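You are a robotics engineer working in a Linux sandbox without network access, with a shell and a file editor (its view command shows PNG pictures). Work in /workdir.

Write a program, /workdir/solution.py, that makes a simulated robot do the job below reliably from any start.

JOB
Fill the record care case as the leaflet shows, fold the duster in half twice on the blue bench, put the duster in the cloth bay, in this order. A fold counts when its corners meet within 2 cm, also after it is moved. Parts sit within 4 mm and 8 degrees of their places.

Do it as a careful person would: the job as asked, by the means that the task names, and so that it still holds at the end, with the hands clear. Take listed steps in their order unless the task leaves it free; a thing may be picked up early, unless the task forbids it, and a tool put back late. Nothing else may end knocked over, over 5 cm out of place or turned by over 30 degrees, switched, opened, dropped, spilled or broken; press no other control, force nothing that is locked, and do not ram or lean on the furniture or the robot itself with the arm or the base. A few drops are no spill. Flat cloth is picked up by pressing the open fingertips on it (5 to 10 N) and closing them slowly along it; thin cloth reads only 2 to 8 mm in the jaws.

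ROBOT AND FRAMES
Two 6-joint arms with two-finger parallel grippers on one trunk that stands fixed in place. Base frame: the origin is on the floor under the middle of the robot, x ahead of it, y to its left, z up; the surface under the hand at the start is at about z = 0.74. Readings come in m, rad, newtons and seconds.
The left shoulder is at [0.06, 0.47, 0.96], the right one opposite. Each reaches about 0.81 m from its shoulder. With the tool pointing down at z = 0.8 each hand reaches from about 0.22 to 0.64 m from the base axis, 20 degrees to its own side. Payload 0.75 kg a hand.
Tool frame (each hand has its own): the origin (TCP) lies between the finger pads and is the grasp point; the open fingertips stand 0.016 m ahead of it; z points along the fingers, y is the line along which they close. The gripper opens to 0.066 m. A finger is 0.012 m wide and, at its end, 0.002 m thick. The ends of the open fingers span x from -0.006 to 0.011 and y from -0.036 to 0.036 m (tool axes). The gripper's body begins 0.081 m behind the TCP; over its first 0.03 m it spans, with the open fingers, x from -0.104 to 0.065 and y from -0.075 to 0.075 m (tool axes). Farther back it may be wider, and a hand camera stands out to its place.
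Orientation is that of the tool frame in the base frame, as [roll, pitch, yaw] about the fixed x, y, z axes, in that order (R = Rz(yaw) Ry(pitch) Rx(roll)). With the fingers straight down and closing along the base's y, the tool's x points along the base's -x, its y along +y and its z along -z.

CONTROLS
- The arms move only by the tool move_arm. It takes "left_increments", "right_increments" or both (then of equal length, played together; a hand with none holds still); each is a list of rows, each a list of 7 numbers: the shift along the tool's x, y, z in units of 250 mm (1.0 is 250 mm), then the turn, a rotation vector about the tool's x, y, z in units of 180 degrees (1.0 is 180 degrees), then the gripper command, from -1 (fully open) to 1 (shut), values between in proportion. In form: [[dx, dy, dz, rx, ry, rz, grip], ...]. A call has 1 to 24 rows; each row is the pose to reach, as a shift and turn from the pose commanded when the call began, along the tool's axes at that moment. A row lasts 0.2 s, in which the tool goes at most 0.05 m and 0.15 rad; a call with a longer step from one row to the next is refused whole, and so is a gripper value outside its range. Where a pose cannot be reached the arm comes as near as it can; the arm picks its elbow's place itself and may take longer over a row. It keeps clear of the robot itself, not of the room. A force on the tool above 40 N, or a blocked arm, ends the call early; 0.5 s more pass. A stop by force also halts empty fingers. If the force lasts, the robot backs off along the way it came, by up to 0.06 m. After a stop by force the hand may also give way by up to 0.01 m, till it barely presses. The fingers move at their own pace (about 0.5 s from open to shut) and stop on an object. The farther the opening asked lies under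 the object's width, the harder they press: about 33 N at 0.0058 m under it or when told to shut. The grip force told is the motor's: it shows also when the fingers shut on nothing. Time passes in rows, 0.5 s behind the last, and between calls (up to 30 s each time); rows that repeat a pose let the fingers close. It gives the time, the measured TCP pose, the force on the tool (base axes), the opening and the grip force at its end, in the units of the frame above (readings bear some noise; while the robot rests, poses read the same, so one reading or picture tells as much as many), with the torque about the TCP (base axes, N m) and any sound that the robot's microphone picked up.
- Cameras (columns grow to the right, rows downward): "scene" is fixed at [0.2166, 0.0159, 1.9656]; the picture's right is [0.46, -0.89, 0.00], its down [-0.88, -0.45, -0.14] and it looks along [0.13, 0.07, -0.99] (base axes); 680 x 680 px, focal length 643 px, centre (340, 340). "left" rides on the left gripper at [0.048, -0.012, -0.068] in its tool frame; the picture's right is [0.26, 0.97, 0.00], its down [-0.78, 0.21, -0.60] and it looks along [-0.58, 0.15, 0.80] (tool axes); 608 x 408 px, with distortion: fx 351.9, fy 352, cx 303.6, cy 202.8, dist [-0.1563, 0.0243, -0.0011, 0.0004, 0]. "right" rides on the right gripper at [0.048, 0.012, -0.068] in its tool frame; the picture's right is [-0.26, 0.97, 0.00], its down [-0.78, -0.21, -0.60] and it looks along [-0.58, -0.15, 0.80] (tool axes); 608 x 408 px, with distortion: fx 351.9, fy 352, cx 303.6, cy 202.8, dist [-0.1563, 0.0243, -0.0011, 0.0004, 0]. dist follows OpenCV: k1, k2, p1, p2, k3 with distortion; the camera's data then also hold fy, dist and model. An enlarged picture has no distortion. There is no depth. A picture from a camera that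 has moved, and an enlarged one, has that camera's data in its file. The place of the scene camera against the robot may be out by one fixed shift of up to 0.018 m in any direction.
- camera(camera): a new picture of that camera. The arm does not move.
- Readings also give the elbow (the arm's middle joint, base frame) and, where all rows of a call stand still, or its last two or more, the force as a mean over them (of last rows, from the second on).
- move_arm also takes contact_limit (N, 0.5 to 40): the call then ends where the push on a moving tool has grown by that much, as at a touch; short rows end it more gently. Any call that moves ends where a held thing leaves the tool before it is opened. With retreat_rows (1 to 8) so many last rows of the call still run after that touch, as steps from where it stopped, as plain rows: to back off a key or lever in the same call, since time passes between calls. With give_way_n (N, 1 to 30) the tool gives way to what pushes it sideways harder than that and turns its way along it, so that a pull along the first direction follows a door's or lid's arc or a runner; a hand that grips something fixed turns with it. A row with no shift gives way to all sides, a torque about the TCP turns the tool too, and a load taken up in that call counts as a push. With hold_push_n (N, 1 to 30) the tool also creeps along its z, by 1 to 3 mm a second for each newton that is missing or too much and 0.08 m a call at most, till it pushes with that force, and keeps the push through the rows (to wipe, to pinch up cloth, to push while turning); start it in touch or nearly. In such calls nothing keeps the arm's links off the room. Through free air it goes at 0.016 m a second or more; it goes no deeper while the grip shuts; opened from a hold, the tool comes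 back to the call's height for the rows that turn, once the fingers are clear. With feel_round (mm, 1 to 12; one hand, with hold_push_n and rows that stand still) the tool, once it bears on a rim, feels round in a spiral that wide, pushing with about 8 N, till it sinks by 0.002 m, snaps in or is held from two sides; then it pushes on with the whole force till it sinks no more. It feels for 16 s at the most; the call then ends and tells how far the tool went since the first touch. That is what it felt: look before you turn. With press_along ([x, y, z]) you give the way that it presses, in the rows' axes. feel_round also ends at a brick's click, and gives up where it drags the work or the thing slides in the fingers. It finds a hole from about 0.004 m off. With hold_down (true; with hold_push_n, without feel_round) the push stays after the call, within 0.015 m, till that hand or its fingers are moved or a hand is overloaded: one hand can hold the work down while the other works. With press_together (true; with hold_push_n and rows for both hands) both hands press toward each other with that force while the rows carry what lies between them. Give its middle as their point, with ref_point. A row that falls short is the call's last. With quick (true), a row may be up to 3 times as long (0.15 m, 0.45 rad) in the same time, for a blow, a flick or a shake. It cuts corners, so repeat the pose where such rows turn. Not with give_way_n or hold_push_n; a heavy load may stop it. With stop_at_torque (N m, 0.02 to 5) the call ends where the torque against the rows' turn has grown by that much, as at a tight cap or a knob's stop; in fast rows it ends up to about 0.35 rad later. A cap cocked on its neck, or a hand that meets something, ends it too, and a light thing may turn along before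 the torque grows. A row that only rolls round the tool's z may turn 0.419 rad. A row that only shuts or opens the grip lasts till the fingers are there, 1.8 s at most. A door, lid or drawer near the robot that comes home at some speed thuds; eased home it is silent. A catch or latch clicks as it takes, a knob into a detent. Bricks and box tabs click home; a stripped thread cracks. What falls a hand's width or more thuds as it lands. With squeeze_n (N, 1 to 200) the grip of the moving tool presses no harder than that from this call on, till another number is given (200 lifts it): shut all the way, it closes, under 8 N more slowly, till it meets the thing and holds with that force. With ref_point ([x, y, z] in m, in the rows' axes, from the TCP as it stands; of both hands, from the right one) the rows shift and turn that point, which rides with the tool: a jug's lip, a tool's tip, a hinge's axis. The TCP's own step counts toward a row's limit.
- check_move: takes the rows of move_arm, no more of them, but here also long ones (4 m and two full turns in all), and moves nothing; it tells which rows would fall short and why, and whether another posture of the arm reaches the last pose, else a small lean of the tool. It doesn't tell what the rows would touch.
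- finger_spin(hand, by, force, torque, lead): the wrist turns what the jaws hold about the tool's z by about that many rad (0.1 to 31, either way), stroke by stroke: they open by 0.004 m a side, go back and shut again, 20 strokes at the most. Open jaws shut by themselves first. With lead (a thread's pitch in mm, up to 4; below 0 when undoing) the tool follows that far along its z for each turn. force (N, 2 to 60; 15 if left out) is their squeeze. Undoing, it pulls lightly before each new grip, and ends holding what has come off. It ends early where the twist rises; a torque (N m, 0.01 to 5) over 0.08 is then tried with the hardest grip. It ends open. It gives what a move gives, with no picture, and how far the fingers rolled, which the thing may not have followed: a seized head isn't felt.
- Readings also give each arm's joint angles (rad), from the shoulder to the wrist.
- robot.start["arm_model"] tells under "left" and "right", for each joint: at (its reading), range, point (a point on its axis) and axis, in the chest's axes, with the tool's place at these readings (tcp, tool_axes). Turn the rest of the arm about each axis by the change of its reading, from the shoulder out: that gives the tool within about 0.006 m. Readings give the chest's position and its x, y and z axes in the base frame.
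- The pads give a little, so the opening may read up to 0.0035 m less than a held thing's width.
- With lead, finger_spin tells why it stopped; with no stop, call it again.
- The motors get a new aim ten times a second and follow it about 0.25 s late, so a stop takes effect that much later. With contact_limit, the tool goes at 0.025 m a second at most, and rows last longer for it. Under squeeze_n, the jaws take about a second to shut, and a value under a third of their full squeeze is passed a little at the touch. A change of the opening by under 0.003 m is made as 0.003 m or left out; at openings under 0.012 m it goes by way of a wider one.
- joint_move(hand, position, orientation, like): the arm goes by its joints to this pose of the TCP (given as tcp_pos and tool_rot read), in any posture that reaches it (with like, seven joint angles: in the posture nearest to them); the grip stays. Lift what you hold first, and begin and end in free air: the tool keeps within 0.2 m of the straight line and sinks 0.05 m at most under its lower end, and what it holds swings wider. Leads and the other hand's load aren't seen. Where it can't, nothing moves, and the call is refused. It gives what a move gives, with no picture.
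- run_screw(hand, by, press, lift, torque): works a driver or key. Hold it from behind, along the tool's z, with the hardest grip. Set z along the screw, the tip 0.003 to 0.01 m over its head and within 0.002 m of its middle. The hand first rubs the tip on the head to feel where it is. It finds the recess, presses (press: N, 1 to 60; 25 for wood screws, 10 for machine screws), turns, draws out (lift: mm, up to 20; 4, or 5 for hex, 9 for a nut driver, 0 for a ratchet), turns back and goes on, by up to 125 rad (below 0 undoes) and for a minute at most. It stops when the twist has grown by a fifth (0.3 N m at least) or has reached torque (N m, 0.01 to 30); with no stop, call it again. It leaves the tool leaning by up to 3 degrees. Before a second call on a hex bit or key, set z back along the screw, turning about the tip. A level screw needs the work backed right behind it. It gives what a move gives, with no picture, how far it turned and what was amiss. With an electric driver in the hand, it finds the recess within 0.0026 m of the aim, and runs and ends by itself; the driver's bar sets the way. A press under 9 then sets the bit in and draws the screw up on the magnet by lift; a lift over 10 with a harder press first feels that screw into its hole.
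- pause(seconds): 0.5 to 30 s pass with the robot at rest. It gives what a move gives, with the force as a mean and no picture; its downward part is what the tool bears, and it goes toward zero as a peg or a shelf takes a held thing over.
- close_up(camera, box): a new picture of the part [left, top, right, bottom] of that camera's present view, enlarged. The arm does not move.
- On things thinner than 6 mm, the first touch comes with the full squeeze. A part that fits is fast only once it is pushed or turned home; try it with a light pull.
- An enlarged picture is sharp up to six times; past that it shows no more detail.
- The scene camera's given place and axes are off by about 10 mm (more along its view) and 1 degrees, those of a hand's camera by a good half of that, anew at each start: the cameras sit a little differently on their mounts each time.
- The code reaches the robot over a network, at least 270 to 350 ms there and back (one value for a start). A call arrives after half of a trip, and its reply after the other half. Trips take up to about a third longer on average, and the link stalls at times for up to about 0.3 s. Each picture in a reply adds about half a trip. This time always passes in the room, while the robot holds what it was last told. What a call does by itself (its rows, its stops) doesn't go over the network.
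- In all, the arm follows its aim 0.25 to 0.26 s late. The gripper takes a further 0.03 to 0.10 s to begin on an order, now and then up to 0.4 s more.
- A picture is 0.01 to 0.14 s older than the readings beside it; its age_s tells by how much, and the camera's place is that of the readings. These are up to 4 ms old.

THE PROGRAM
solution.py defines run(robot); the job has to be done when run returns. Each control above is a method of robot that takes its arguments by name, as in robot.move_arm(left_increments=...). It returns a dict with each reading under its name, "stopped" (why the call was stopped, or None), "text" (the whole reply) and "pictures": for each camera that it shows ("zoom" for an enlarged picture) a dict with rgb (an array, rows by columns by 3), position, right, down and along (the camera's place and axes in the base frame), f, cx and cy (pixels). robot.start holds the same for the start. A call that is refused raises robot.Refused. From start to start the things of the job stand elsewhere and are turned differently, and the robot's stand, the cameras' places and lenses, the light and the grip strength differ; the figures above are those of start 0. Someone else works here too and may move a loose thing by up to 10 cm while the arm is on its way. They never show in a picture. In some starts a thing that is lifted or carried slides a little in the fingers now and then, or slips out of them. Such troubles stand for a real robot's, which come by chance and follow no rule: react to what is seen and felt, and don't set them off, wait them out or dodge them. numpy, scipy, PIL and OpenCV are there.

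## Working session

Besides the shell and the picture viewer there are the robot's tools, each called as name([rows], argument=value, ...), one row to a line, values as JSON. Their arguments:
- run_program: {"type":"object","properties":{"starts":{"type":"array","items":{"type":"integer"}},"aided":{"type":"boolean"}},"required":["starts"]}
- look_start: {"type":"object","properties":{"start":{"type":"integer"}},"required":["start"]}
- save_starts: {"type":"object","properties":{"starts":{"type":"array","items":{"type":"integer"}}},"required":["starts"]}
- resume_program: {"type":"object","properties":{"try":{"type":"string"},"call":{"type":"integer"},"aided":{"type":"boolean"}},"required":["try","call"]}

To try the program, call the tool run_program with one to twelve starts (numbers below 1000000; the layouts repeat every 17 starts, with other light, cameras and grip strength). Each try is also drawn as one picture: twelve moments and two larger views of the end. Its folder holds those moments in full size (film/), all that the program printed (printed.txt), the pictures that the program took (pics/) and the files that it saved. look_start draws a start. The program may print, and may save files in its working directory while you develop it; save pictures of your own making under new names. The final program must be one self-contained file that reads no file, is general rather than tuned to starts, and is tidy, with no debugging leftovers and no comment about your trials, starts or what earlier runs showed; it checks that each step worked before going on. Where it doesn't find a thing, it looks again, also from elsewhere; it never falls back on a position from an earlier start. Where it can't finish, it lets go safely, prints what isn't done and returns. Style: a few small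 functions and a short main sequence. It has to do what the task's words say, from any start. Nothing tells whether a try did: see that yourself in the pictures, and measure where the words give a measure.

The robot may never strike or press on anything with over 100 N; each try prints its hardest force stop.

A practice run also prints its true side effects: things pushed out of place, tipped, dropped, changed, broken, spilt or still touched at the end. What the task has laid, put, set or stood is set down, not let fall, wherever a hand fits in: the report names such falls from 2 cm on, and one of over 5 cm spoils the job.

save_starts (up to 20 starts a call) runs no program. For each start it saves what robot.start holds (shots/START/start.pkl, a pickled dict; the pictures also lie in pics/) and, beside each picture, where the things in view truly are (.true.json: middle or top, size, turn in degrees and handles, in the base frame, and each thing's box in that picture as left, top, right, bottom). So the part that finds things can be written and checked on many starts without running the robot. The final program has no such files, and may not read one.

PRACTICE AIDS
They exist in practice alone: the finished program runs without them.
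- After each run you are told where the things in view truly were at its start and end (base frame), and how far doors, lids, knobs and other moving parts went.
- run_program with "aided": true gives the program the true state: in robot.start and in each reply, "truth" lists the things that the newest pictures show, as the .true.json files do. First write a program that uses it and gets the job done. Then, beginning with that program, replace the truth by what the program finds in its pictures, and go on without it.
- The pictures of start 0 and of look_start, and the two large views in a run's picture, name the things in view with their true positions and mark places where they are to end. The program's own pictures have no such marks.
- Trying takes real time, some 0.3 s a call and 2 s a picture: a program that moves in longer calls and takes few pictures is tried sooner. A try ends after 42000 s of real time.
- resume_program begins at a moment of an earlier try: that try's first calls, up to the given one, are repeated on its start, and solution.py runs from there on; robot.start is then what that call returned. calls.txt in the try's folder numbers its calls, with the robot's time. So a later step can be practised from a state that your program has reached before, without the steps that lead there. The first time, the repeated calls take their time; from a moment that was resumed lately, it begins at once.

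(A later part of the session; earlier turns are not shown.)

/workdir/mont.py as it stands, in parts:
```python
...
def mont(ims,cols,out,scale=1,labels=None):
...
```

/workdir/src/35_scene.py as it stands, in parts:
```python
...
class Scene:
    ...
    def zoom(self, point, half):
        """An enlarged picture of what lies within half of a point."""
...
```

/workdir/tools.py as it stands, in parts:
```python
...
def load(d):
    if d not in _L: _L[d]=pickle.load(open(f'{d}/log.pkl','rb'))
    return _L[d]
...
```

```bash
cd /workdir; cat src/25_parts.py; echo ------; cat cl.py; echo -----; cat dev.py; echo ----; cat e11.py; echo ----; cat e12.py; echo; cat e13.py; cat build.sh
```

```text
# ---------------------------------------------------------------- the parts

PAINTS = {  # against the bench, in logarithms: red over green, blue over green, brightness
    "green": (-0.44, -0.75, -0.5), "lime": (0.06, -1.09, 0.3), "steel": (0.01, 0.0, -0.35), "bevel": (0.15, -0.15, 0.2),
    "satin": (0.15, -0.15, 0.46), "black": (0.16, -0.15, -0.75), "gold": (0.41, -1.2, -0.3), "bronze": (0.24, -0.8, -0.7),
    "white": (0.16, -0.19, 0.25), "red": (1.08, -0.2, -0.26), "velvet": (0.5, -0.13, -0.67), "wood": (0.47, -0.37, -0.42),
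    "amber": (0.55, -0.45, -0.69), "yellow": (0.31, -0.89, -0.3), "orange": (0.76, -0.74, -0.43), "blue": (-0.31, 0.22, -0.17),
    "paper": (0.2, -0.27, 0.6),
}


class Part:
    """A rectangle of half size core, grown by a radius that changes with height.

    The profile runs from the foot to the top as (radius, height, paint up to there), in mm like core.
    The fingers hold it between the two heights of band; load is its weight in newtons.
    """

    def __init__(self, name, core, band, profile, load=0.3):
        self.name, self.core, self.band, self.load = name, np.array(core) / 1000, np.array(band) / 1000, load
        steps = np.array([(0, 0)] + [p[:2] for p in profile]) / 1000
        self.radii, self.heights = steps[:, 0], steps[:, 1] + 1e-7 * np.arange(len(steps))
        self.height, self.round = self.heights[-1], not self.core.any()
        self.long = core[0] > core[1]
        self.middle = np.array([0, 0, self.height / 2])
        self.symmetry = 24 if self.round else 4 if core[0] == core[1] else 2
        self.width = 2 * (self.core[1] + self.radius(self.band[1] - 0.003))
        self.size = np.hypot(*self.core) + self.radii.max()
        rings, paints = [steps[0]], []
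        for start, end, (_, _, paint) in zip(steps, steps[1:], profile):
            count = int(np.linalg.norm(end - start) / 0.003) + 1
            rings += list(np.linspace(start, end, count + 1)[1:])
            paints += [paint] * count
        turns = (np.arange(48 if self.round else 16) + 0.5) * np.pi / (24 if self.round else 8)
        slants = np.c_[np.cos(turns), np.sin(turns)]
        sides, across = outline(self.core, 0, 0.003)
        points, normals = np.vstack([sides, np.sign(slants) * self.core]), np.vstack([across, slants])
        order = np.argsort(np.arctan2(*(points + 0.001 * normals).T[::-1]))
        points, normals = points[order], normals[order]
        self.mesh = np.array([lift(points + r * (normals if r >= 0 else points / self.core[1]), z) for r, z in rings])
        self.paints = np.array(paints)

    def sunk(self):
        """What shows of it in its pocket."""
        shown, first = copy(self), np.argmax(self.mesh[:, 0, 2] >= DEPTH)
        shown.mesh, shown.paints = self.mesh[first:], self.paints[first:]
        return shown

    def radius(self, z):
        return np.interp(z, self.heights, self.radii)

    def distance(self, points):
        """About how far points lie outside of it."""
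        z = points[..., 2]
        radius = self.radius(np.clip(z, 0.001, self.height - 0.001))
        return np.maximum(outside(self.core, radius, points), np.maximum(-z, z - self.height))

    def unhidden(self, points, eye):
        rays = points[:, None] + unit(eye - points)[:, None] * np.geomspace(0.0012, 0.08, 14)[:, None]
        inside = (outside(self.core, self.radius(rays[..., 2]), rays) < -0.0003) & (rays[..., 2] < self.height - 0.0003)
        return ~(inside & (rays[..., 2] > 0)).any(1)

    def faces(self, eye):
        """For each face of the mesh, the area that it shows to the eye; below zero where it faces away."""
        beside = np.roll(self.mesh, -1, 1)
        normals = np.cross(beside[1:] - self.mesh[:-1], self.mesh[1:] - beside[:-1]) / 2
        return (unit(eye - self.mesh[:-1]) * normals).sum(-1)

    def edges(self, eye):
        """Its outline and the borders between its paints, as far as the eye sees them."""
        mesh, front = self.mesh, self.faces(eye) > -1e-10
        level = (front[1:] != front[:-1]) | (front[1:] & (self.paints[1:] != self.paints[:-1])[:, None])
        upright = front != np.roll(front, 1, 1)
        start = np.vstack([mesh[1:-1][level], mesh[:-1][upright]])
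        end = np.vstack([np.roll(mesh, -1, 1)[1:-1][level], mesh[1:][upright]])
        seen = self.unhidden((start + end) / 2, eye) & (np.linalg.norm(end - start, axis=1) > 0.0005)
        return (start + end)[seen] / 2, unit(end - start)[seen]

    def spots(self, eye, count):
        """Points spread evenly over what the eye sees of it, and their paints."""
        middles = ((self.mesh[:-1] + np.roll(self.mesh, -1, 1)[1:]) / 2).reshape(-1, 3)
        area = np.cumsum(np.maximum(self.faces(eye).ravel(), 0) * self.unhidden(middles, eye))
        chosen = np.searchsorted(area, (np.arange(count) + 0.5) / count * area[-1])
        return middles[chosen], self.paints[chosen // self.mesh.shape[1]]

    def halo(self, eye):
        """Points that the eye sees just beside it."""
        turns, points = np.linspace(0, 2 * np.pi, 16, endpoint=False), self.mesh.reshape(-1, 3)
        aside = np.c_[np.cos(turns), np.sin(turns)] @ np.linalg.svd([eye - self.middle])[2][1:]
        return points[(points @ aside.T).argmax(0)] + 0.004 * aside

    def stances(self, upright):
        """The ways it can rest on a level surface, with its middle over the origin."""
        tips = [(0, 0, 0)] if upright else [(np.pi / 2, 0, 0), (np.pi, 0, 0)] + [(0, np.pi / 2, 0)] * self.long
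        for tip in tips:
            T = pose(turn=tip) @ pose(-self.middle)
            T = raised(T, -apply(T, self.mesh)[..., 2].min())
            span = 2 * np.pi if abs(T[2, 2]) < 0.5 else 2 * np.pi / self.symmetry
            yield from (flat(0, 0, 0, yaw) @ T for yaw in np.arange(0, span, np.pi / 12))


PARTS = [  # in the order of the leaflet
    Part("bubble level", (0, 0), (13, 25), [
        (14, 0, "green"), (14, 25, "green"), (13, 26, "green"), (11, 26.1, "green"), (0, 26.2, "lime")]),
    Part("single adapter", (0, 0), (10.5, 20), [
        (19, 0, "steel"), (19, 20.3, "steel"), (11, 27.6, "bevel"), (3.6, 27.6, "satin"), (0, 27.6, "black")]),
    Part("record weight", (0, 0), (29, 44), [
        (24.9, 0, "bronze"), (24.9, 20.4, "bronze"), (23.6, 21.6, "gold"), (11, 24.2, "gold"), (11, 35.3, "gold"),
        (13.2, 35.3, "gold"), (14, 36.1, "gold"), (14, 42.8, "gold"), (12.8, 44, "gold"), (0, 44, "gold")], load=4.6),
    Part("spare stylus pod", (13.5, 13.5), (13, 30), [
        (0.7, 0, "white"), (1.5, 0.8, "white"), (1.5, 19.8, "white"), (1.2, 20.6, "red"), (1.2, 30.9, "red"),
        (0.3, 31.8, "red"), (-13, 31.8, "red")]),
    Part("record brush", (42, 12), (13, 26), [
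        (3.4, 0, "velvet"), (4.2, 0.8, "velvet"), (4.2, 5.5, "velvet"), (3, 7.5, "velvet"), (4, 10.3, "wood"),
        (4, 25.6, "wood"), (2.9, 28.5, "wood"), (0, 29.6, "wood"), (-11.5, 29.6, "wood")]),
    Part("stylus fluid bottle", (0, 0), (18, 36), [
        (12, 0, "amber"), (12, 15.4, "amber"), (12, 34, "yellow"), (12, 36.1, "amber"), (7.9, 44.8, "amber"),
        (7.9, 61.1, "black"), (7.1, 61.9, "black"), (0, 61.9, "black")]),
    Part("stylus brush", (0, 0), (13, 30), [
        (9, 0, "orange"), (9, 29.6, "orange"), (6, 35.6, "orange"), (5, 35.6, "orange"), (5, 41.7, "black"),
        (4.3, 42.4, "black"), (0, 42.4, "black")]),
    Part("wash bottle", (0, 0), (42, 65), [
        (17, 0, "blue"), (17, 18.7, "blue"), (17, 55.7, "white"), (17, 65.3, "blue"), (9.5, 74.5, "blue"),
        (8.5, 79.4, "blue"), (9.6, 79.4, "white"), (9.6, 94.8, "white"), (8.6, 95.8, "white"), (0, 95.8, "white")]),
]


def resemblance(view, part, T, shifts=np.zeros((1, 3))):
    """How well the view shows the part's paints, and others beside them, for each shift of T."""
    eye = apply(inv(T), view.T[:3, 3])
    spots, paints = part.spots(eye, 80)
    pixels = view.project(apply(T, np.vstack([spots, part.halo(eye)])) + shifts[:, None])
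    tints, seen = view.tints(pixels), view.shows(pixels)
    own = likeness(tints[:, :80], np.array([PAINTS[paint] for paint in paints])) * seen[:, :80]
    beside = np.max([likeness(tints[:, 80:], PAINTS[paint]) for paint in set(part.paints) - {"steel", "black"}], axis=0)
    return own.sum(1) / np.maximum(seen[:, :80].sum(1), 40) - 0.5 * beside.mean(1)


def likeness(tints, paint):
    spread = (0.1, 0.18, 0.45) + np.abs(paint) * (0.14, 0.14, 0)
    return 1 / (1 + (((tints - paint) / spread) ** 2).sum(-1) ** 2)


def support(case, point):
    """Height of what a part would stand on at this point."""
    local = apply(inv(case), point)
    if outside(CASE, 0, local) > 0:
        return BENCH
    return BENCH + (FLOOR if max(within(shape, local) for shape in (BAY, *POCKETS.values())) > 0 else FOAM)


def search_part(view, part, case, free, upright):
    """Poses at which the view resembles the part, on the free bench or in the case, the best first."""
    cell, found = 0.004, []
    xs, ys = case[0, 3] + np.arange(-0.25, 0.5, cell), case[1, 3] + np.arange(-0.5, 0.6, cell)
    points = lift(grid(xs, ys), BENCH + part.height / 2)
    pixels = view.project(points).reshape(len(xs), len(ys), 2)
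    tints = view.tints(pixels)
    paint = np.max([likeness(tints, PAINTS[paint]) for paint in set(part.paints) - {"steel", "black", "white"}], axis=0)
    paint, blur = paint * view.shows(pixels), part.width / cell / 3
    peaks = (cv2.GaussianBlur(paint, (0, 0), blur) - cv2.GaussianBlur(paint, (0, 0), 3 * blur)).ravel() * free(points)
    shifts = lift(grid(*[np.arange(-1, 1.01, 0.125) * (0.012 + part.height / 4)] * 2), 0)
    for _ in range(8 if upright else 4):
        point = points[peaks.argmax()]
        peaks[np.linalg.norm(points - point, axis=1) < 0.03] = -1
        for stance in part.stances(upright):
            T = flat(point[0], point[1], support(case, point)) @ stance
            scores = resemblance(view, part, T, shifts) * free(point + shifts)
            found.append((scores.max(), pose(shifts[scores.argmax()]) @ T))
    return [T for score, T in sorted(found, key=lambda pair: -pair[0])[:6] if score > 0.25]


def fit_part(view, part, T, shift, tilt=1e-5, rise=1e-5):
    """Refine a part's pose, known to within shift, tilt and rise; also gives how sure that match is."""
    span = shift * view.focal[0] / np.linalg.norm(apply(T, part.middle) - view.T[:3, 3])
    spread = np.array([shift, shift, rise, tilt, tilt, 0.2])
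    level = pose(apply(T, part.middle))
    posed = inv(level) @ T

    def edges(eye):
        points, tangents = part.edges(apply(inv(posed), eye))
        return apply(posed, points), tangents @ posed[:3, :3].T

    if part.round and abs(T[2, 2]) > 0.7:
        spread[5] = 1e-5
    level, share, _ = align(view, edges, level, spread, np.geomspace(np.clip(1.5 * span, 4, 40), 2, 7))
    return level @ posed, share + resemblance(view, part, level @ posed)[0]
------
def truth_corners(robot,S): return apply(room(robot,S),np.array(thing(robot,'duster')['own_corners']))
def corners(robot,S,half=0.27,at=(0.07,0.34,0)):
    v=S.zoom(apply(S.case,at),half); t=thing(robot,'duster'); c=truth_corners(robot,S)
    d=np.linalg.norm(c[:,None]-c,axis=-1)*1000
    note('corners',(c*1000).round().astype(int).tolist(),'AB AC AD BC BD CD',d[np.triu_indices(4,1)].round(),'top',t['top_z'],t['lies_open']); return c
TIP=np.array([0.0025,0,0.016])
def tip(a): return apply(a.T,TIP)
def state(a,s=''): note(a.side[0],s,'tip',(tip(a)*1000).round(1),'F',a.force,'open',a.opening)
def ang(u): return np.arctan2(u[1],u[0])
def reaching(a,p,yaw):
    for t in np.arange(0,1.0,0.01):
        T=tool((0,0,0),yaw,t); T[:3,3]=p-apply(T,TIP)+(0,0,0.0085*np.sin(t))
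        q=a.joints(T)
        if q[2]>0.62 and q[1]<1.17: return T
    raise Unfinished('reach %s %s'%(a.side,p))
def up(p,z): return np.r_[p[:2],BENCH+z]
def carry(plan,step=0.015):
    """plan: {arm:[(x,y,z,yaw),...]}"""
    keys={a:np.vstack([np.r_[tip(a),k[0][3]]]+list(k)) for a,k in plan.items()}
    for a,k in keys.items(): k[0,3]=k[0,3]+(ang(np.cross(a.T[:3,1],(0,0,1)))-k[0,3]+np.pi)%(2*np.pi)-np.pi
    legs=np.max([np.linalg.norm(np.diff(k,axis=0)*(1,1,1,0.15),axis=1) for k in keys.values()],axis=0); s=np.r_[0,np.cumsum(legs)]
    t=np.linspace(0,s[-1],int(s[-1]/step)+2)[1:]
    paths={a:[a.joints(reaching(a,w[:3],w[3])) for w in np.array([np.interp(t,s,c) for c in k.T]).T] for a,k in keys.items()}
    ok=play({a:a.leads(p,True) for a,p in paths.items()})
    for a in plan: note(a.side[0],'carry',ok,'err',((tip(a)-keys[a][-1,:3])*1000).round(1),'open',a.opening,'q',np.degrees(a.q).round())
def key(p,z,yaw): return np.r_[p[:2],BENCH+z,yaw]
def park(*arms):
    carry({a:[key(tip(a),0.14,ang(np.cross(a.T[:3,1],(0,0,1))))] for a in arms},0.03) if 0 else None
    for a in arms:
        y=ang(np.cross(a.T[:3,1],(0,0,1))); p=tip(a); r=unit(np.r_[p[:2]-a.shoulder[:2,3],0])
        a.move(reaching(a,up(p,0.05),y),reaching(a,up(p-0.03*r,0.17),y)); a.swing(a.parking())

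def press(a,p,yaw,opening,push):
    T=reaching(a,up(p,0),yaw); r=np.linalg.norm(p[:2]-a.shoulder[:2,3]); z=BENCH+0.0
    a.grip=opening; a.swing(reaching(a,up(p,0.12),yaw)); a.move(reaching(a,up(p,0.03),yaw),raised(T,0.012))
    path=[a.joints(raised(T,h)) for h in (0.009,0.006,0.003,0.001,0.0)]; aims=a.leads(path,False)
    aims+=[aims[-1]+np.array([0,push*r/150*k,0,0,0,0]) for k in (0.5,1,1,1)]
    play({a:aims}); note(a.side[0],'off',((a.T-T)[:3,3]*1000).round(1),'rot',np.degrees(twist(inv(T)@a.T)[3:]).round(1),a.force); return T
def closeup(a,box=(184,123,424,283)):
    z=View(a.robot.close_up(camera=a.side,box=list(box))['pictures']['zoom']); z.T=a.eye(z.told); return z

def pinch(a,p,yaw,opening=0.036,push=6,look=False,n=9,inward=None):
    T=press(a,p,yaw,opening,push); base=backward(inv(a.shoulder)@a.aim); q0=a.joints(T)
    if look: closeup(a)
    gs=np.linspace(opening,0,n+1)[1:].tolist()+[0]
    aims=[base+(0 if inward is None else a.joints(pose(inward*(opening-g)/2)@T)-q0) for g in gs]
    for k in range(3):
        rows=[]
        for q,g in zip(aims,gs): a.grip=g; rows.append(a.row(a.shoulder@forward(q)))
        r=a.robot.move_arm(**{a.side+'_increments':rows}); a.read(r); a.aim=a.told if r['stopped'] else a.shoulder@forward(aims[-1])
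        if not r['stopped']: break
        i=min(int(np.searchsorted(-np.array(gs),-a.opening)),len(gs)-1); gs,aims=gs[i:],aims[i:]
    state(a,'shut'); T[:2,3]=a.T[:2,3]
    a.move(raised(T,0.012),step=0.004); state(a,'lifted')
    if look: closeup(a)
def yaw_of(a): return ang(np.cross(a.T[:3,1],(0,0,1)))
def slide(a,p,yaw,goal,turn,push=3,opening=0.066):
    T=press(a,p,yaw,opening,push); n=int(max(np.linalg.norm(goal[:2]-p[:2])/0.008,abs(turn)/0.05))+1
    path=[a.joints(reaching(a,up(p+(goal-p)*k/n,0),yaw+turn*k/n)) for k in range(1,n+1)]; aims=[]
    for q0,q in zip([a.joints(T)]+path,path):
        d=np.clip((q-q0)/0.0012,-1,1); d[1]=1; aims.append(q+friction_lead(q,d)+np.array([0,push*np.hypot(*forward(q)[:2,3])/150,0,0,0,0]))
    play({a:aims+aims[-1:]}); state(a,'slid'); note('short',(tip(a)-goal)*1000,np.degrees(yaw_of(a)-yaw-turn)); a.move(raised(a.T,0.03),step=0.005)
def frame(c):
    A,B,C,D=c; u=unit((C-B+D-A)*(1,1,0)); return u,np.cross((0,0,1),u)
def letgo(*arms,opening=0.03):
    for g in (0.006,0.012,0.02,opening):
        for a in arms: a.grip=g
        play({a:[backward(inv(a.shoulder)@a.aim)] for a in arms})
def variant(n):
    f='/workdir/cache/variant'; k=int(open(f).read()) if os.path.exists(f) else 0; open(f,'w').write(str(k+1)); note('VARIANT',k%n); return k%n
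-----

# ======== development harness (not part of the final program)
import pickle, time, traceback, sys
LOG=[]; NOTE=open('notes.txt','w')
np.set_printoptions(precision=4,suppress=True,linewidth=200)
CLOCK=[0.0,0]
def note(*a): print('[%d %.0f]'%(CLOCK[1],CLOCK[0]),*a,file=NOTE,flush=True)
class Spy:
    def __init__(s,robot): s._r=robot; s.start=robot.start; s.Refused=robot.Refused; s.truth=robot.start.get('truth')
    def __getattr__(s,name):
        f=getattr(s._r,name)
        def call(**kw):
            r=f(**kw); CLOCK[1]+=1; CLOCK[0]=r.get('clock',CLOCK[0]); s.last=r
            if r.get('truth'): s.truth=list({t['name']:t for t in (s.truth or [])+r['truth']}.values())
            LOG.append(dict(n=CLOCK[1],call=name,kw=kw,r={k:v for k,v in r.items() if k!='pictures'}))
            extra=[l for l in r['text'].split('\n') if not l.startswith(('clock','left_','right_','chest','taken')) and 'joints allow' not in l and 'times; it' not in l and 'stops so far' not in l]
            if r['stopped'] or extra: note('REPLY',name,r['stopped'],extra)
            return r
        return call
VIEWS=[]
_vi=View.__init__
def _vinit(s,pic): _vi(s,pic); s.n=CLOCK[1]; VIEWS.append(s); s.meta={k:v for k,v in pic.items() if k!='rgb'}
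View.__init__=_vinit
KEEP={}
def thing(robot,name): return [t for t in robot.truth if t['name']==name][0]
def harness(main):
    def run(robot):
        t0=time.process_time(); spy=Spy(robot)
        try: main(spy)
        except Exception: note(traceback.format_exc()); print(traceback.format_exc()[-600:])
        finally:
            note('cpu',time.process_time()-t0)
            pickle.dump(dict(log=LOG,keep=KEEP,start={k:v for k,v in robot.start.items() if k!='pictures'},views=[dict(n=v.n,T=v.T,meta=v.meta,hidden=np.packbits(v.hidden)) for v in VIEWS]),open('log.pkl','wb'))
    return run
import os, hashlib
def setup(robot,sides=('left','right')):
    """park, find the case, calibrate (cached between dev runs)"""
    arms={s:Arm(robot,s) for s in ('left','right')}
    for a in arms.values(): a.jump(a.parking())
    S=Scene(robot); KEEP['case']=S.case; note('case',S.case[:3,3],heading(S.case))
    key=hashlib.md5(repr((robot.start['right_tcp_pos'],robot.start['left_tcp_pos'],robot.start['pictures']['scene']['f'])).encode()).hexdigest()[:8]
    for s in sides:
        a=arms[s]; f='/workdir/cache/%s_%s.pkl'%(key,s)
        if os.path.exists(f):
            e,c=pickle.load(open(f,'rb')); a.errors=e
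            D=twist(inv(a.shoulder)@S.case@inv(c)@a.shoulder@pose(e[6:9],e[9:12])); a.errors[6:12]=D
        else:
            calibrate(a,S.case); a.swing(a.parking())
            try: pickle.dump((a.errors,S.case),open(f,'wb'))
            except Exception as ex: note('no cache',ex)
        note(s,np.degrees(a.errors[:6]),a.errors[6:9]*1000,np.degrees(a.errors[9:12]),a.errors[12:15]*1000,np.degrees(a.errors[15:])); KEEP[s]=a.errors
    return S,arms['left'],arms['right']
def room(robot,S):
    """true base frame -> room frame"""
    c=thing(robot,'cloth bay'); return S.case@inv(flat(*c['top'][:2],BENCH,np.radians(c['yaw']+90))@pose((0,-0.084,0)))
def resumed(robot,pat):
    """arms and scene of an earlier try"""
    import glob
    D=pickle.load(open(sorted(glob.glob('/workdir/runs/%s*'%pat))[0]+'/log.pkl','rb')); now=robot.start
    robot.start={**D['start'],**now}; arms=[Arm(robot,s) for s in ('left','right')]
    for a in arms: a.errors=KEEP[a.side]=D['keep'].get(a.side,np.zeros(18)); a.grip=0 if now[a.side+'_gripper_force']>5 else min(a.opening,OPEN)
    S=Scene.__new__(Scene); S.robot=robot; S.places={}; S.case=KEEP['case']=D['keep']['case']; v=D['views'][0]
    S.whole=View(dict(v['meta'],rgb=np.zeros((680,680,3),np.uint8))); VIEWS.pop(); S.whole.T=v['T']; KEEP['resumed']=pat
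    for a in arms:
        last=[l for l in D['log'] if l['r'].get('clock')==now['clock']]
        a.aim=a.shoulder@forward(a.lead(a.q,0))
    return S,*arms
----
def main(robot):
    S,L,R=setup(robot); c=corners(robot,S); u,v=frame(c); O=c.mean(0); y0=S.case[1,3]+0.185; x0=S.case[0,3]-0.13
    goal=np.array([x0+0.165,y0+0.03+0.145,O[2]]); turn=-ang(u); p=O-0.09*v
    slide(L,p,ang(u),goal-0.09*np.array([0,1,0]),turn); park(L)
    A,B,C,D=c=corners(robot,S); u,v=frame(c)
    pinch(R,(B+C)/2+0.012*v,ang(v)-0.2,0.03,look=True); A,B,C,D=c=truth_corners(robot,S); u,v=frame(c)
    pinch(L,(A+D)/2-0.012*v,ang(-v),0.03,look=True); corners(robot,S)
    pr,pl=tip(R),tip(L); w=np.linalg.norm(pr-pl)+0.003; note('w',w)
    def both(x,z,y=y0+0.04): return np.array([x,y+w,BENCH+z,-np.pi/2]),np.array([x,y,BENCH+z,1.4])
    def go(*ks): carry({L:[k[0] for k in ks],R:[k[1] for k in ks]})
    go(both(pr[0],0.16)); corners(robot,S); closeup(L,(4,0,604,402))
    go(both(x0+0.19,0.16),both(x0+0.15,0.125),both(x0+0.03,0.025),both(x0+0.015,0.004)); corners(robot,S)
    letgo(L,R); park(L,R); A,B,C,D=c=corners(robot,S)
    u=np.array([1.,0,0]); v=unit((A+D-B-C)*(1,1,0)); u=np.cross(v,(0,0,1)); p=c.mean(0)-0.07*u
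    pinch(L,p,ang(u),0.04,push=8,look=True); p=tip(L)
    carry({L:[key(p,0.17,ang(u))]}); corners(robot,S); closeup(L,(4,0,604,402))
    carry({L:[key(p-0.03*v,0.14,ang(u)),key(p-0.135*v,0.03,ang(u)),key(p-0.15*v,0.006,ang(u))]}); letgo(L); park(L); corners(robot,S)
run=harness(main)
----
def main(robot):
    S,L,R=setup(robot,()); W=room(robot,S)
    S.zoom(apply(S.case,(0.2,0.0,0)),0.3)
    KEEP['parts']={}
    for p in PARTS:
        t=thing(robot,p.name); T=W@flat(*t['centre'][:2],BENCH,np.radians(t['yaw'])); v=S.zoom(apply(T,(0,0,p.height/2)),0.1); KEEP['parts'][p.name]=(T,v.n)
    S.zoom(apply(S.case,(0.07,0.4,0)),0.27); KEEP['truth']=robot.truth; KEEP['room']=W; KEEP['whole']=S.whole.T
run=harness(main)

def main(robot):
    S,L,R=setup(robot); pack(S,[L,R])
run=harness(main)
#!/bin/bash
# build.sh [experiment.py] : src -> solution.py (with the harness if an experiment is named)
cd /workdir; cat src/*.py > core.py
if [ -n "$1" ]; then cat core.py dev.py "$@" > solution.py; else cp core.py solution.py; fi
python3 -m py_compile solution.py
```

View /workdir/start0/pics/000_scene.png

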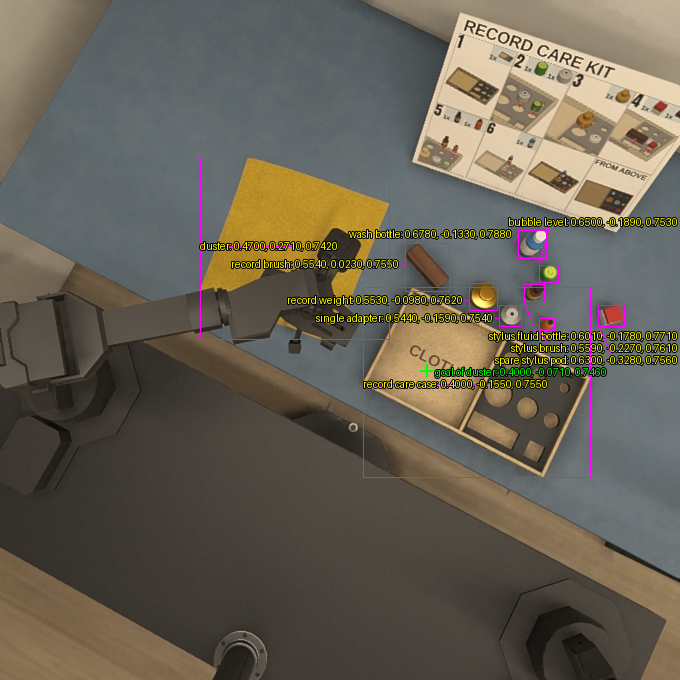

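```bash
cd /workdir; ls runs | tail -20; ls runs/017*; ls runs/017*/pics | head -30; cat runs/017*/notes.txt | cut -c1-230 | head -60; python3 - <<'E'
import json,glob
d=json.load(open(glob.glob('/workdir/shots/0/pics/*scene*.true.json')[0]))
for t in (d if isinstance(d,list) else d.get('things',d)):
    if 'duster' in t['name'] or 'bay' in t['name'] or 'bench' in t['name']: print(t)
E
```

```text
028_start25
029_start25
030_start25
030_start9
031_start2
031_start25
031_start7
031_start9
032_start0
032_start1
032_start25
032_start7
033_start0
033_start7
034_start0
034_start25
034_start3
034_start4
034_start5
034_start6
calls.txt
film
film.png
log.pkl
notes.txt
pics
printed.txt
solution.py
000_left.json
000_left.png
000_right.json
000_right.png
000_scene.json
000_scene.png
003_scene.json
003_scene.png
004_zoom.json
004_zoom.png
005_zoom.json
005_zoom.png
019_zoom.json
019_zoom.png
026_zoom.json
026_zoom.png
030_zoom.json
030_zoom.png
035_zoom.json
035_zoom.png
040_zoom.json
040_zoom.png
041_zoom.json
041_zoom.png
043_zoom.json
043_zoom.png
045_zoom.json
045_zoom.png
048_zoom.json
048_zoom.png
[4 4] case [ 0.3855 -0.1295  0.74  ] 0.008817026968535174
[4 4] left [ 0.4306 -0.1376 -0.0305 -1.8942  1.9778 -0.9321] [-14.1397  24.7263  -0.3497] [0.118  0.167  0.7741] [ 2.9818 -0.5708 -6.8156] [ 0.6204 -0.0226 -0.0181]
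[4 4] right [ 0.2817  0.2229 -0.5139 -1.0969 -0.9684 -0.4394] [-17.4997  23.6679   0.4909] [-0.1112 -0.0972  0.5033] [ 4.5819  1.9817 -5.9609] [-0.6226 -0.1172 -0.0088]
[5 4] corners [[282, 415, 741], [324, 140, 741], [620, 174, 741], [574, 465, 741]] AB AC AD BC BD CD [278. 415. 297. 298. 410. 295.] top 0.759 0.98
[9 19] l off [-0.3  0.8 -0.5] rot [-0.2 -0.  -0.1] [-6.   4.4  9.2]
[10 22] l slid tip [422.7 142.5 739.6] F [-7.   9.9  6.5] open 0.0658
[10 22] short [ 2.2269  1.9514 -1.3914] 0.2694110282714989
[15 35] corners [[283, 383, 741], [282, 84, 741], [561, 143, 781], [578, 379, 741]] AB AC AD BC BD CD [299. 369. 295. 289. 419. 240.] top 0.781 0.95
[19 48] r off [0.6 1.9 2.1] rot [ 0.2 -0.7 -0. ] [-5.9 -7.8 13.5]
[21 57] r shut tip [421.2 128.8 747.1] F [-6.9 -8.2 11.6] open 0.0046
[22 59] r lifted tip [422.  128.9 762. ] F [-8.2 -9.9  0.5] open 0.0018
[26 70] l off [-0.4 -0.1 -0.3] rot [-0.2  0.  -0. ] [-4.4  1.9 13.6]
[28 75] l shut tip [431.1 353.6 739.7] F [-4.7  0.8 12.1] open 0.0018
[29 78] l lifted tip [431.2 352.7 752.6] F [ 1.8 -1.6 -0.9] open 0.0018
[31 78] corners [[300, 374, 741], [323, 75, 741], [557, 143, 780], [559, 381, 741]] AB AC AD BC BD CD [300. 348. 259. 247. 387. 241.] top 0.78 0.81
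[31 78] w 0.2272254540213593
[32 82] l carry True err [-0.2 -1.6  1. ] open 0.0018 q [-26.  15.  97.   2.  65.  66.]
[32 82] r carry True err [-0.8  1.6  4.2] open 0.0018 q [ 50.  54.  35.  15.  69. -31.]
[33 82] corners [[408, 343, 779], [413, 55, 786], [458, 73, 760], [435, 333, 786]] AB AC AD BC BD CD [288. 275.  30.  55. 279. 262.] top 0.916 0.15
[35 89] l carry True err [ 1.9  3.9 -0.4] open 0.0018 q [-38.  18. 136.   2.  25.  52.]
[35 89] r carry True err [4.  0.1 5.1] open 0.0018 q [ 66.  65.  38.   1.  78. -13.]
[36 89] corners [[366, 354, 741], [388, 59, 741], [423, 71, 741], [397, 356, 741]] AB AC AD BC BD CD [297. 289.  31.  37. 297. 286.] top 0.771 0.5
[46 120] corners [[365, 354, 741], [388, 58, 741], [423, 68, 741], [397, 359, 742]] AB AC AD BC BD CD [298. 292.  32.  36. 301. 292.] top 0.771 0.52
[50 132] l off [-0.9  0.4 -0.4] rot [0.  0.1 0.1] [-8.9  8.2 19.1]
[52 142] l shut tip [324.9 202.7 739.6] F [-3.7  4.3 16.7] open 0.0021
[53 144] l lifted tip [325.7 202.9 752.3] F [-1.6  2.5 -1.5] open 0.0021
[55 148] l carry True err [-0.7  0.2  0.5] open 0.0021 q [-47.  13.  99.   2.  66. -50.]
[56 148] corners [[286, 295, 741], [275, 118, 741], [387, 222, 764], [381, 224, 765]] AB AC AD BC BD CD [177. 127. 122. 155. 152.   6.] top 0.923 0.16
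[58 154] l carry True err [ 4.8 -0.2  8.6] open 0.0021 q [-57.  49.  69.   2.  59. -60.]
[66 169] corners [[261, 284, 741], [277, 133, 741], [418, 205, 741], [419, 195, 761]] AB AC AD BC BD CD [153. 176. 183. 158. 156.  22.] top 0.773 0.29
[66 169] cpu 2.1626265399999998
{'name': 'duster', 'centre': [0.47, 0.271, 0.742], 'corners': [[0.301, 0.39, 0.741], [0.341, 0.115, 0.741], [0.637, 0.146, 0.741], [0.594, 0.438, 0.741]], 'top_z': 0.759, 'own_corners': [[0.301, 0.39, 0.741], [0.341, 0.115, 0.741], [0.637, 0.146, 0.741], [0.594, 0.438, 0.741]], 'lies_open': 0.98, 'box': [200, 157, 389, 339]}
{'name': 'blue bench', 'top': [0.625, 0.1, 0.74], 'size': [1.46, 0.71], 'yaw': -90.0}
{'name': 'cloth bay', 'top': [0.4, -0.071, 0.746], 'size': [0.188, 0.191], 'yaw': -90.0}
```

```bash
cd /workdir; cat mont.py; cat show.py | head -30; cat tools.py | head -60; ls runs/017*/pics/*.png; python3 - <<'E'
import json,glob
for n in range(17):
    d=json.load(open(glob.glob('/workdir/shots/%d/pics/*scene*.true.json'%n)[0]))
    L=(d if isinstance(d,list) else d.get('things',d))
    t=[t for t in L if t['name']=='duster'][0]; b=[t for t in L if t['name']=='cloth bay'][0]
    print(n,[c[:2] for c in t['own_corners']],t['top_z'],t['lies_open'],b['top'],b['yaw'])
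E
```

```text
import pickle,sys,numpy as np,cv2
def load(d): return pickle.load(open(f'{d}/log.pkl','rb'))
def mont(ims,cols,out,scale=1,labels=None):
    h=max(i.shape[0] for i in ims); w=max(i.shape[1] for i in ims)
    rows=-(-len(ims)//cols); M=np.zeros((rows*h,cols*w,3),np.uint8)
    for k,i in enumerate(ims):
        i=np.ascontiguousarray(i.copy())
        if i.ndim==2: i=np.dstack([i]*3)
        cv2.putText(i,str(labels[k] if labels else k),(5,22),0,0.7,(255,0,255),2)
        M[k//cols*h:k//cols*h+i.shape[0],k%cols*w:k%cols*w+i.shape[1]]=i
    if scale!=1: M=cv2.resize(M,None,fx=scale,fy=scale,interpolation=cv2.INTER_AREA if scale<1 else cv2.INTER_CUBIC)
    cv2.imwrite(out,M[...,::-1])
import sys
from tools import *
d=rd(sys.argv[1])[0]; D=load(d); ims=[];lab=[]
vs=D['views'][int(sys.argv[2]):] if ',' not in sys.argv[2] else [v for v in D['views'] if v['n'] in eval(sys.argv[2])]
for v in vs:
    V=view(d,v['n']); im=V.rgb
    im=cv2.resize(im,(408,408),interpolation=cv2.INTER_AREA) if im.shape[0]>500 else im[::-1,::-1][:,100:508]
    ims.append(im);lab.append(v['n'])
mont(ims,int(sys.argv[3]) if len(sys.argv)>3 else 4,'v/a.png',labels=lab,scale=float(sys.argv[4]) if len(sys.argv)>4 else 0.8)
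import pickle,glob,json,cv2,numpy as np,os
from mont import mont
from core import *
np.set_printoptions(precision=4,suppress=True,linewidth=200)
def rd(pat): return sorted(glob.glob(f'/workdir/runs/{pat}*'))
_L={}
def load(d):
    if d not in _L: _L[d]=pickle.load(open(f'{d}/log.pkl','rb'))
    return _L[d]
_M={}
def view(d,n):
    D=load(d); v=[v for v in D['views'] if v['n']==n][0]
    if d not in _M:
        fs=[f for f in sorted(glob.glob(f'{d}/pics/*.json')) if not f.endswith('true.json') and not os.path.basename(f).startswith('000')]
        fs.sort(key=lambda f:int(os.path.basename(f).split('_')[0])); _M[d]=[(f,json.load(open(f))) for f in fs]
    f=_M[d][[l['n'] for l in D['log'] if l['call'] in ('camera','close_up')].index(n)][0]
    V=View(dict(v['meta'],rgb=cv2.imread(f[:-5]+'.png')[...,::-1].copy())); V.T=v['T']; V.n=n; V.file=f
    V.hidden=np.unpackbits(v['hidden'])[:V.hidden.size].reshape(V.hidden.shape); return V
def dots(im,px,col=(0,255,0),r=10):
    for p in px: cv2.circle(im,tuple(np.clip(np.round(p*16),-1e5,1e5).astype(int).tolist()),r,col,-1,cv2.LINE_AA,4)
    return im
def overlay(v,edges,T,im=None,col=(0,255,0),r=10):
    im=np.ascontiguousarray(v.rgb.copy()) if im is None else im
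    cs,_=cv2.findContours(v.hidden,0,1); cv2.drawContours(im,cs,-1,(255,0,0),1)
    return dots(im,edge_pixels(v,edges,T)[1],col,r)
runs/017_start9/pics/000_left.png
runs/017_start9/pics/000_right.png
runs/017_start9/pics/000_scene.png
runs/017_start9/pics/003_scene.png
runs/017_start9/pics/004_zoom.png
runs/017_start9/pics/005_zoom.png
runs/017_start9/pics/019_zoom.png
runs/017_start9/pics/026_zoom.png
runs/017_start9/pics/030_zoom.png
runs/017_start9/pics/035_zoom.png
runs/017_start9/pics/040_zoom.png
runs/017_start9/pics/041_zoom.png
runs/017_start9/pics/043_zoom.png
runs/017_start9/pics/045_zoom.png
runs/017_start9/pics/048_zoom.png
runs/017_start9/pics/062_zoom.png
runs/017_start9/pics/068_zoom.png
runs/017_start9/pics/073_zoom.png
runs/017_start9/pics/075_zoom.png
runs/017_start9/pics/076_zoom.png
runs/017_start9/pics/088_zoom.png
0 [[0.301, 0.39], [0.341, 0.115], [0.637, 0.146], [0.594, 0.438]] 0.759 0.98 [0.4, -0.071, 0.746] -90.0
1 [[0.301, 0.39], [0.341, 0.115], [0.637, 0.146], [0.594, 0.438]] 0.759 0.98 [0.4, -0.071, 0.746] -90.0
2 [[0.301, 0.39], [0.341, 0.115], [0.637, 0.146], [0.594, 0.438]] 0.759 0.98 [0.4, -0.071, 0.746] -90.0
3 [[0.301, 0.39], [0.341, 0.115], [0.637, 0.146], [0.594, 0.438]] 0.759 0.98 [0.4, -0.071, 0.746] -90.0
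4 [[0.301, 0.39], [0.341, 0.115], [0.637, 0.146], [0.594, 0.439]] 0.759 0.98 [0.4, -0.071, 0.746] -90.0
5 [[0.301, 0.39], [0.341, 0.115], [0.637, 0.146], [0.594, 0.438]] 0.759 0.98 [0.4, -0.071, 0.746] -90.0
6 [[0.301, 0.39], [0.341, 0.115], [0.637, 0.146], [0.594, 0.438]] 0.759 0.98 [0.4, -0.071, 0.746] -90.0
7 [[0.301, 0.19], [0.341, -0.085], [0.637, -0.054], [0.594, 0.238]] 0.759 0.98 [0.4, -0.271, 0.746] -90.0
8 [[0.301, 0.39], [0.341, 0.115], [0.637, 0.146], [0.594, 0.438]] 0.759 0.98 [0.4, -0.071, 0.746] -90.0
9 [[0.301, 0.39], [0.341, 0.115], [0.637, 0.146], [0.594, 0.438]] 0.759 0.98 [0.4, -0.071, 0.746] -90.0
10 [[0.301, 0.39], [0.341, 0.115], [0.637, 0.146], [0.594, 0.439]] 0.759 0.98 [0.4, -0.071, 0.746] -90.0
11 [[0.301, 0.39], [0.341, 0.115], [0.637, 0.146], [0.594, 0.438]] 0.759 0.98 [0.4, -0.071, 0.746] -90.0
12 [[0.301, 0.39], [0.341, 0.115], [0.637, 0.146], [0.594, 0.439]] 0.759 0.98 [0.4, -0.071, 0.746] -90.0
13 [[0.301, 0.39], [0.341, 0.115], [0.637, 0.146], [0.594, 0.439]] 0.759 0.98 [0.4, -0.071, 0.746] -90.0
14 [[0.301, 0.39], [0.341, 0.115], [0.637, 0.146], [0.594, 0.438]] 0.759 0.98 [0.4, -0.071, 0.746] -90.0
15 [[0.301, 0.39], [0.341, 0.115], [0.637, 0.146], [0.594, 0.438]] 0.759 0.98 [0.4, -0.071, 0.746] -90.0
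16 [[0.301, 0.39], [0.341, 0.115], [0.637, 0.146], [0.594, 0.439]] 0.759 0.98 [0.4, -0.071, 0.746] -90.0
```

```bash
cd /workdir; python3 - <<'E'
import cv2,glob
from mont import mont
fs=sorted(glob.glob('runs/017_start9/pics/*zoom.png'))[1:]
ims=[cv2.resize(cv2.imread(f)[...,::-1],(400,400),interpolation=cv2.INTER_AREA) for f in fs]
mont(ims,5,'v/a.png',labels=[f[-12:-9] for f in fs],scale=0.85)
E
ls shots | sort -n | tr '\n' ' '; python3 - <<'E'
import json,glob
for n in range(34,54):
    d=json.load(open(glob.glob('/workdir/shots/%d/pics/*scene*.true.json'%n)[0]))
    L=(d if isinstance(d,list) else d.get('things',d))
    t=[t for t in L if t['name']=='duster'][0]; b=[t for t in L if t['name']=='cloth bay'][0]
    print(n,[c[:2] for c in t['own_corners']][::2],b['top'][:2],end=' | ')
E
```

```text
0 1 2 3 4 5 6 7 8 9 10 11 12 13 14 15 16 34 35 36 37 38 39 40 41 42 43 44 45 46 47 48 49 50 51 52 53 34 [[0.301, 0.39], [0.637, 0.146]] [0.4, -0.071] | 35 [[0.301, 0.39], [0.637, 0.146]] [0.4, -0.071] | 36 [[0.301, 0.39], [0.637, 0.146]] [0.4, -0.071] | 37 [[0.301, 0.39], [0.637, 0.146]] [0.4, -0.071] | 38 [[0.301, 0.39], [0.637, 0.146]] [0.4, -0.071] | 39 [[0.301, 0.39], [0.637, 0.146]] [0.4, -0.071] | 40 [[0.301, 0.39], [0.637, 0.146]] [0.4, -0.071] | 41 [[0.301, 0.19], [0.637, -0.054]] [0.4, -0.271] | 42 [[0.301, 0.39], [0.637, 0.146]] [0.4, -0.071] | 43 [[0.301, 0.39], [0.637, 0.146]] [0.4, -0.071] | 44 [[0.301, 0.39], [0.637, 0.146]] [0.4, -0.071] | 45 [[0.301, 0.39], [0.637, 0.146]] [0.4, -0.071] | 46 [[0.301, 0.39], [0.637, 0.146]] [0.4, -0.071] | 47 [[0.301, 0.39], [0.637, 0.146]] [0.4, -0.071] | 48 [[0.301, 0.39], [0.637, 0.146]] [0.4, -0.071] | 49 [[0.301, 0.39], [0.637, 0.146]] [0.4, -0.071] | 50 [[0.301, 0.39], [0.637, 0.146]] [0.4, -0.071] | 51 [[0.301, 0.39],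 [0.637, 0.146]] [0.4, -0.071] | 52 [[0.301, 0.39], [0.637, 0.146]] [0.4, -0.071] | 53 [[0.301, 0.39], [0.637, 0.146]] [0.4, -0.071] | 
```

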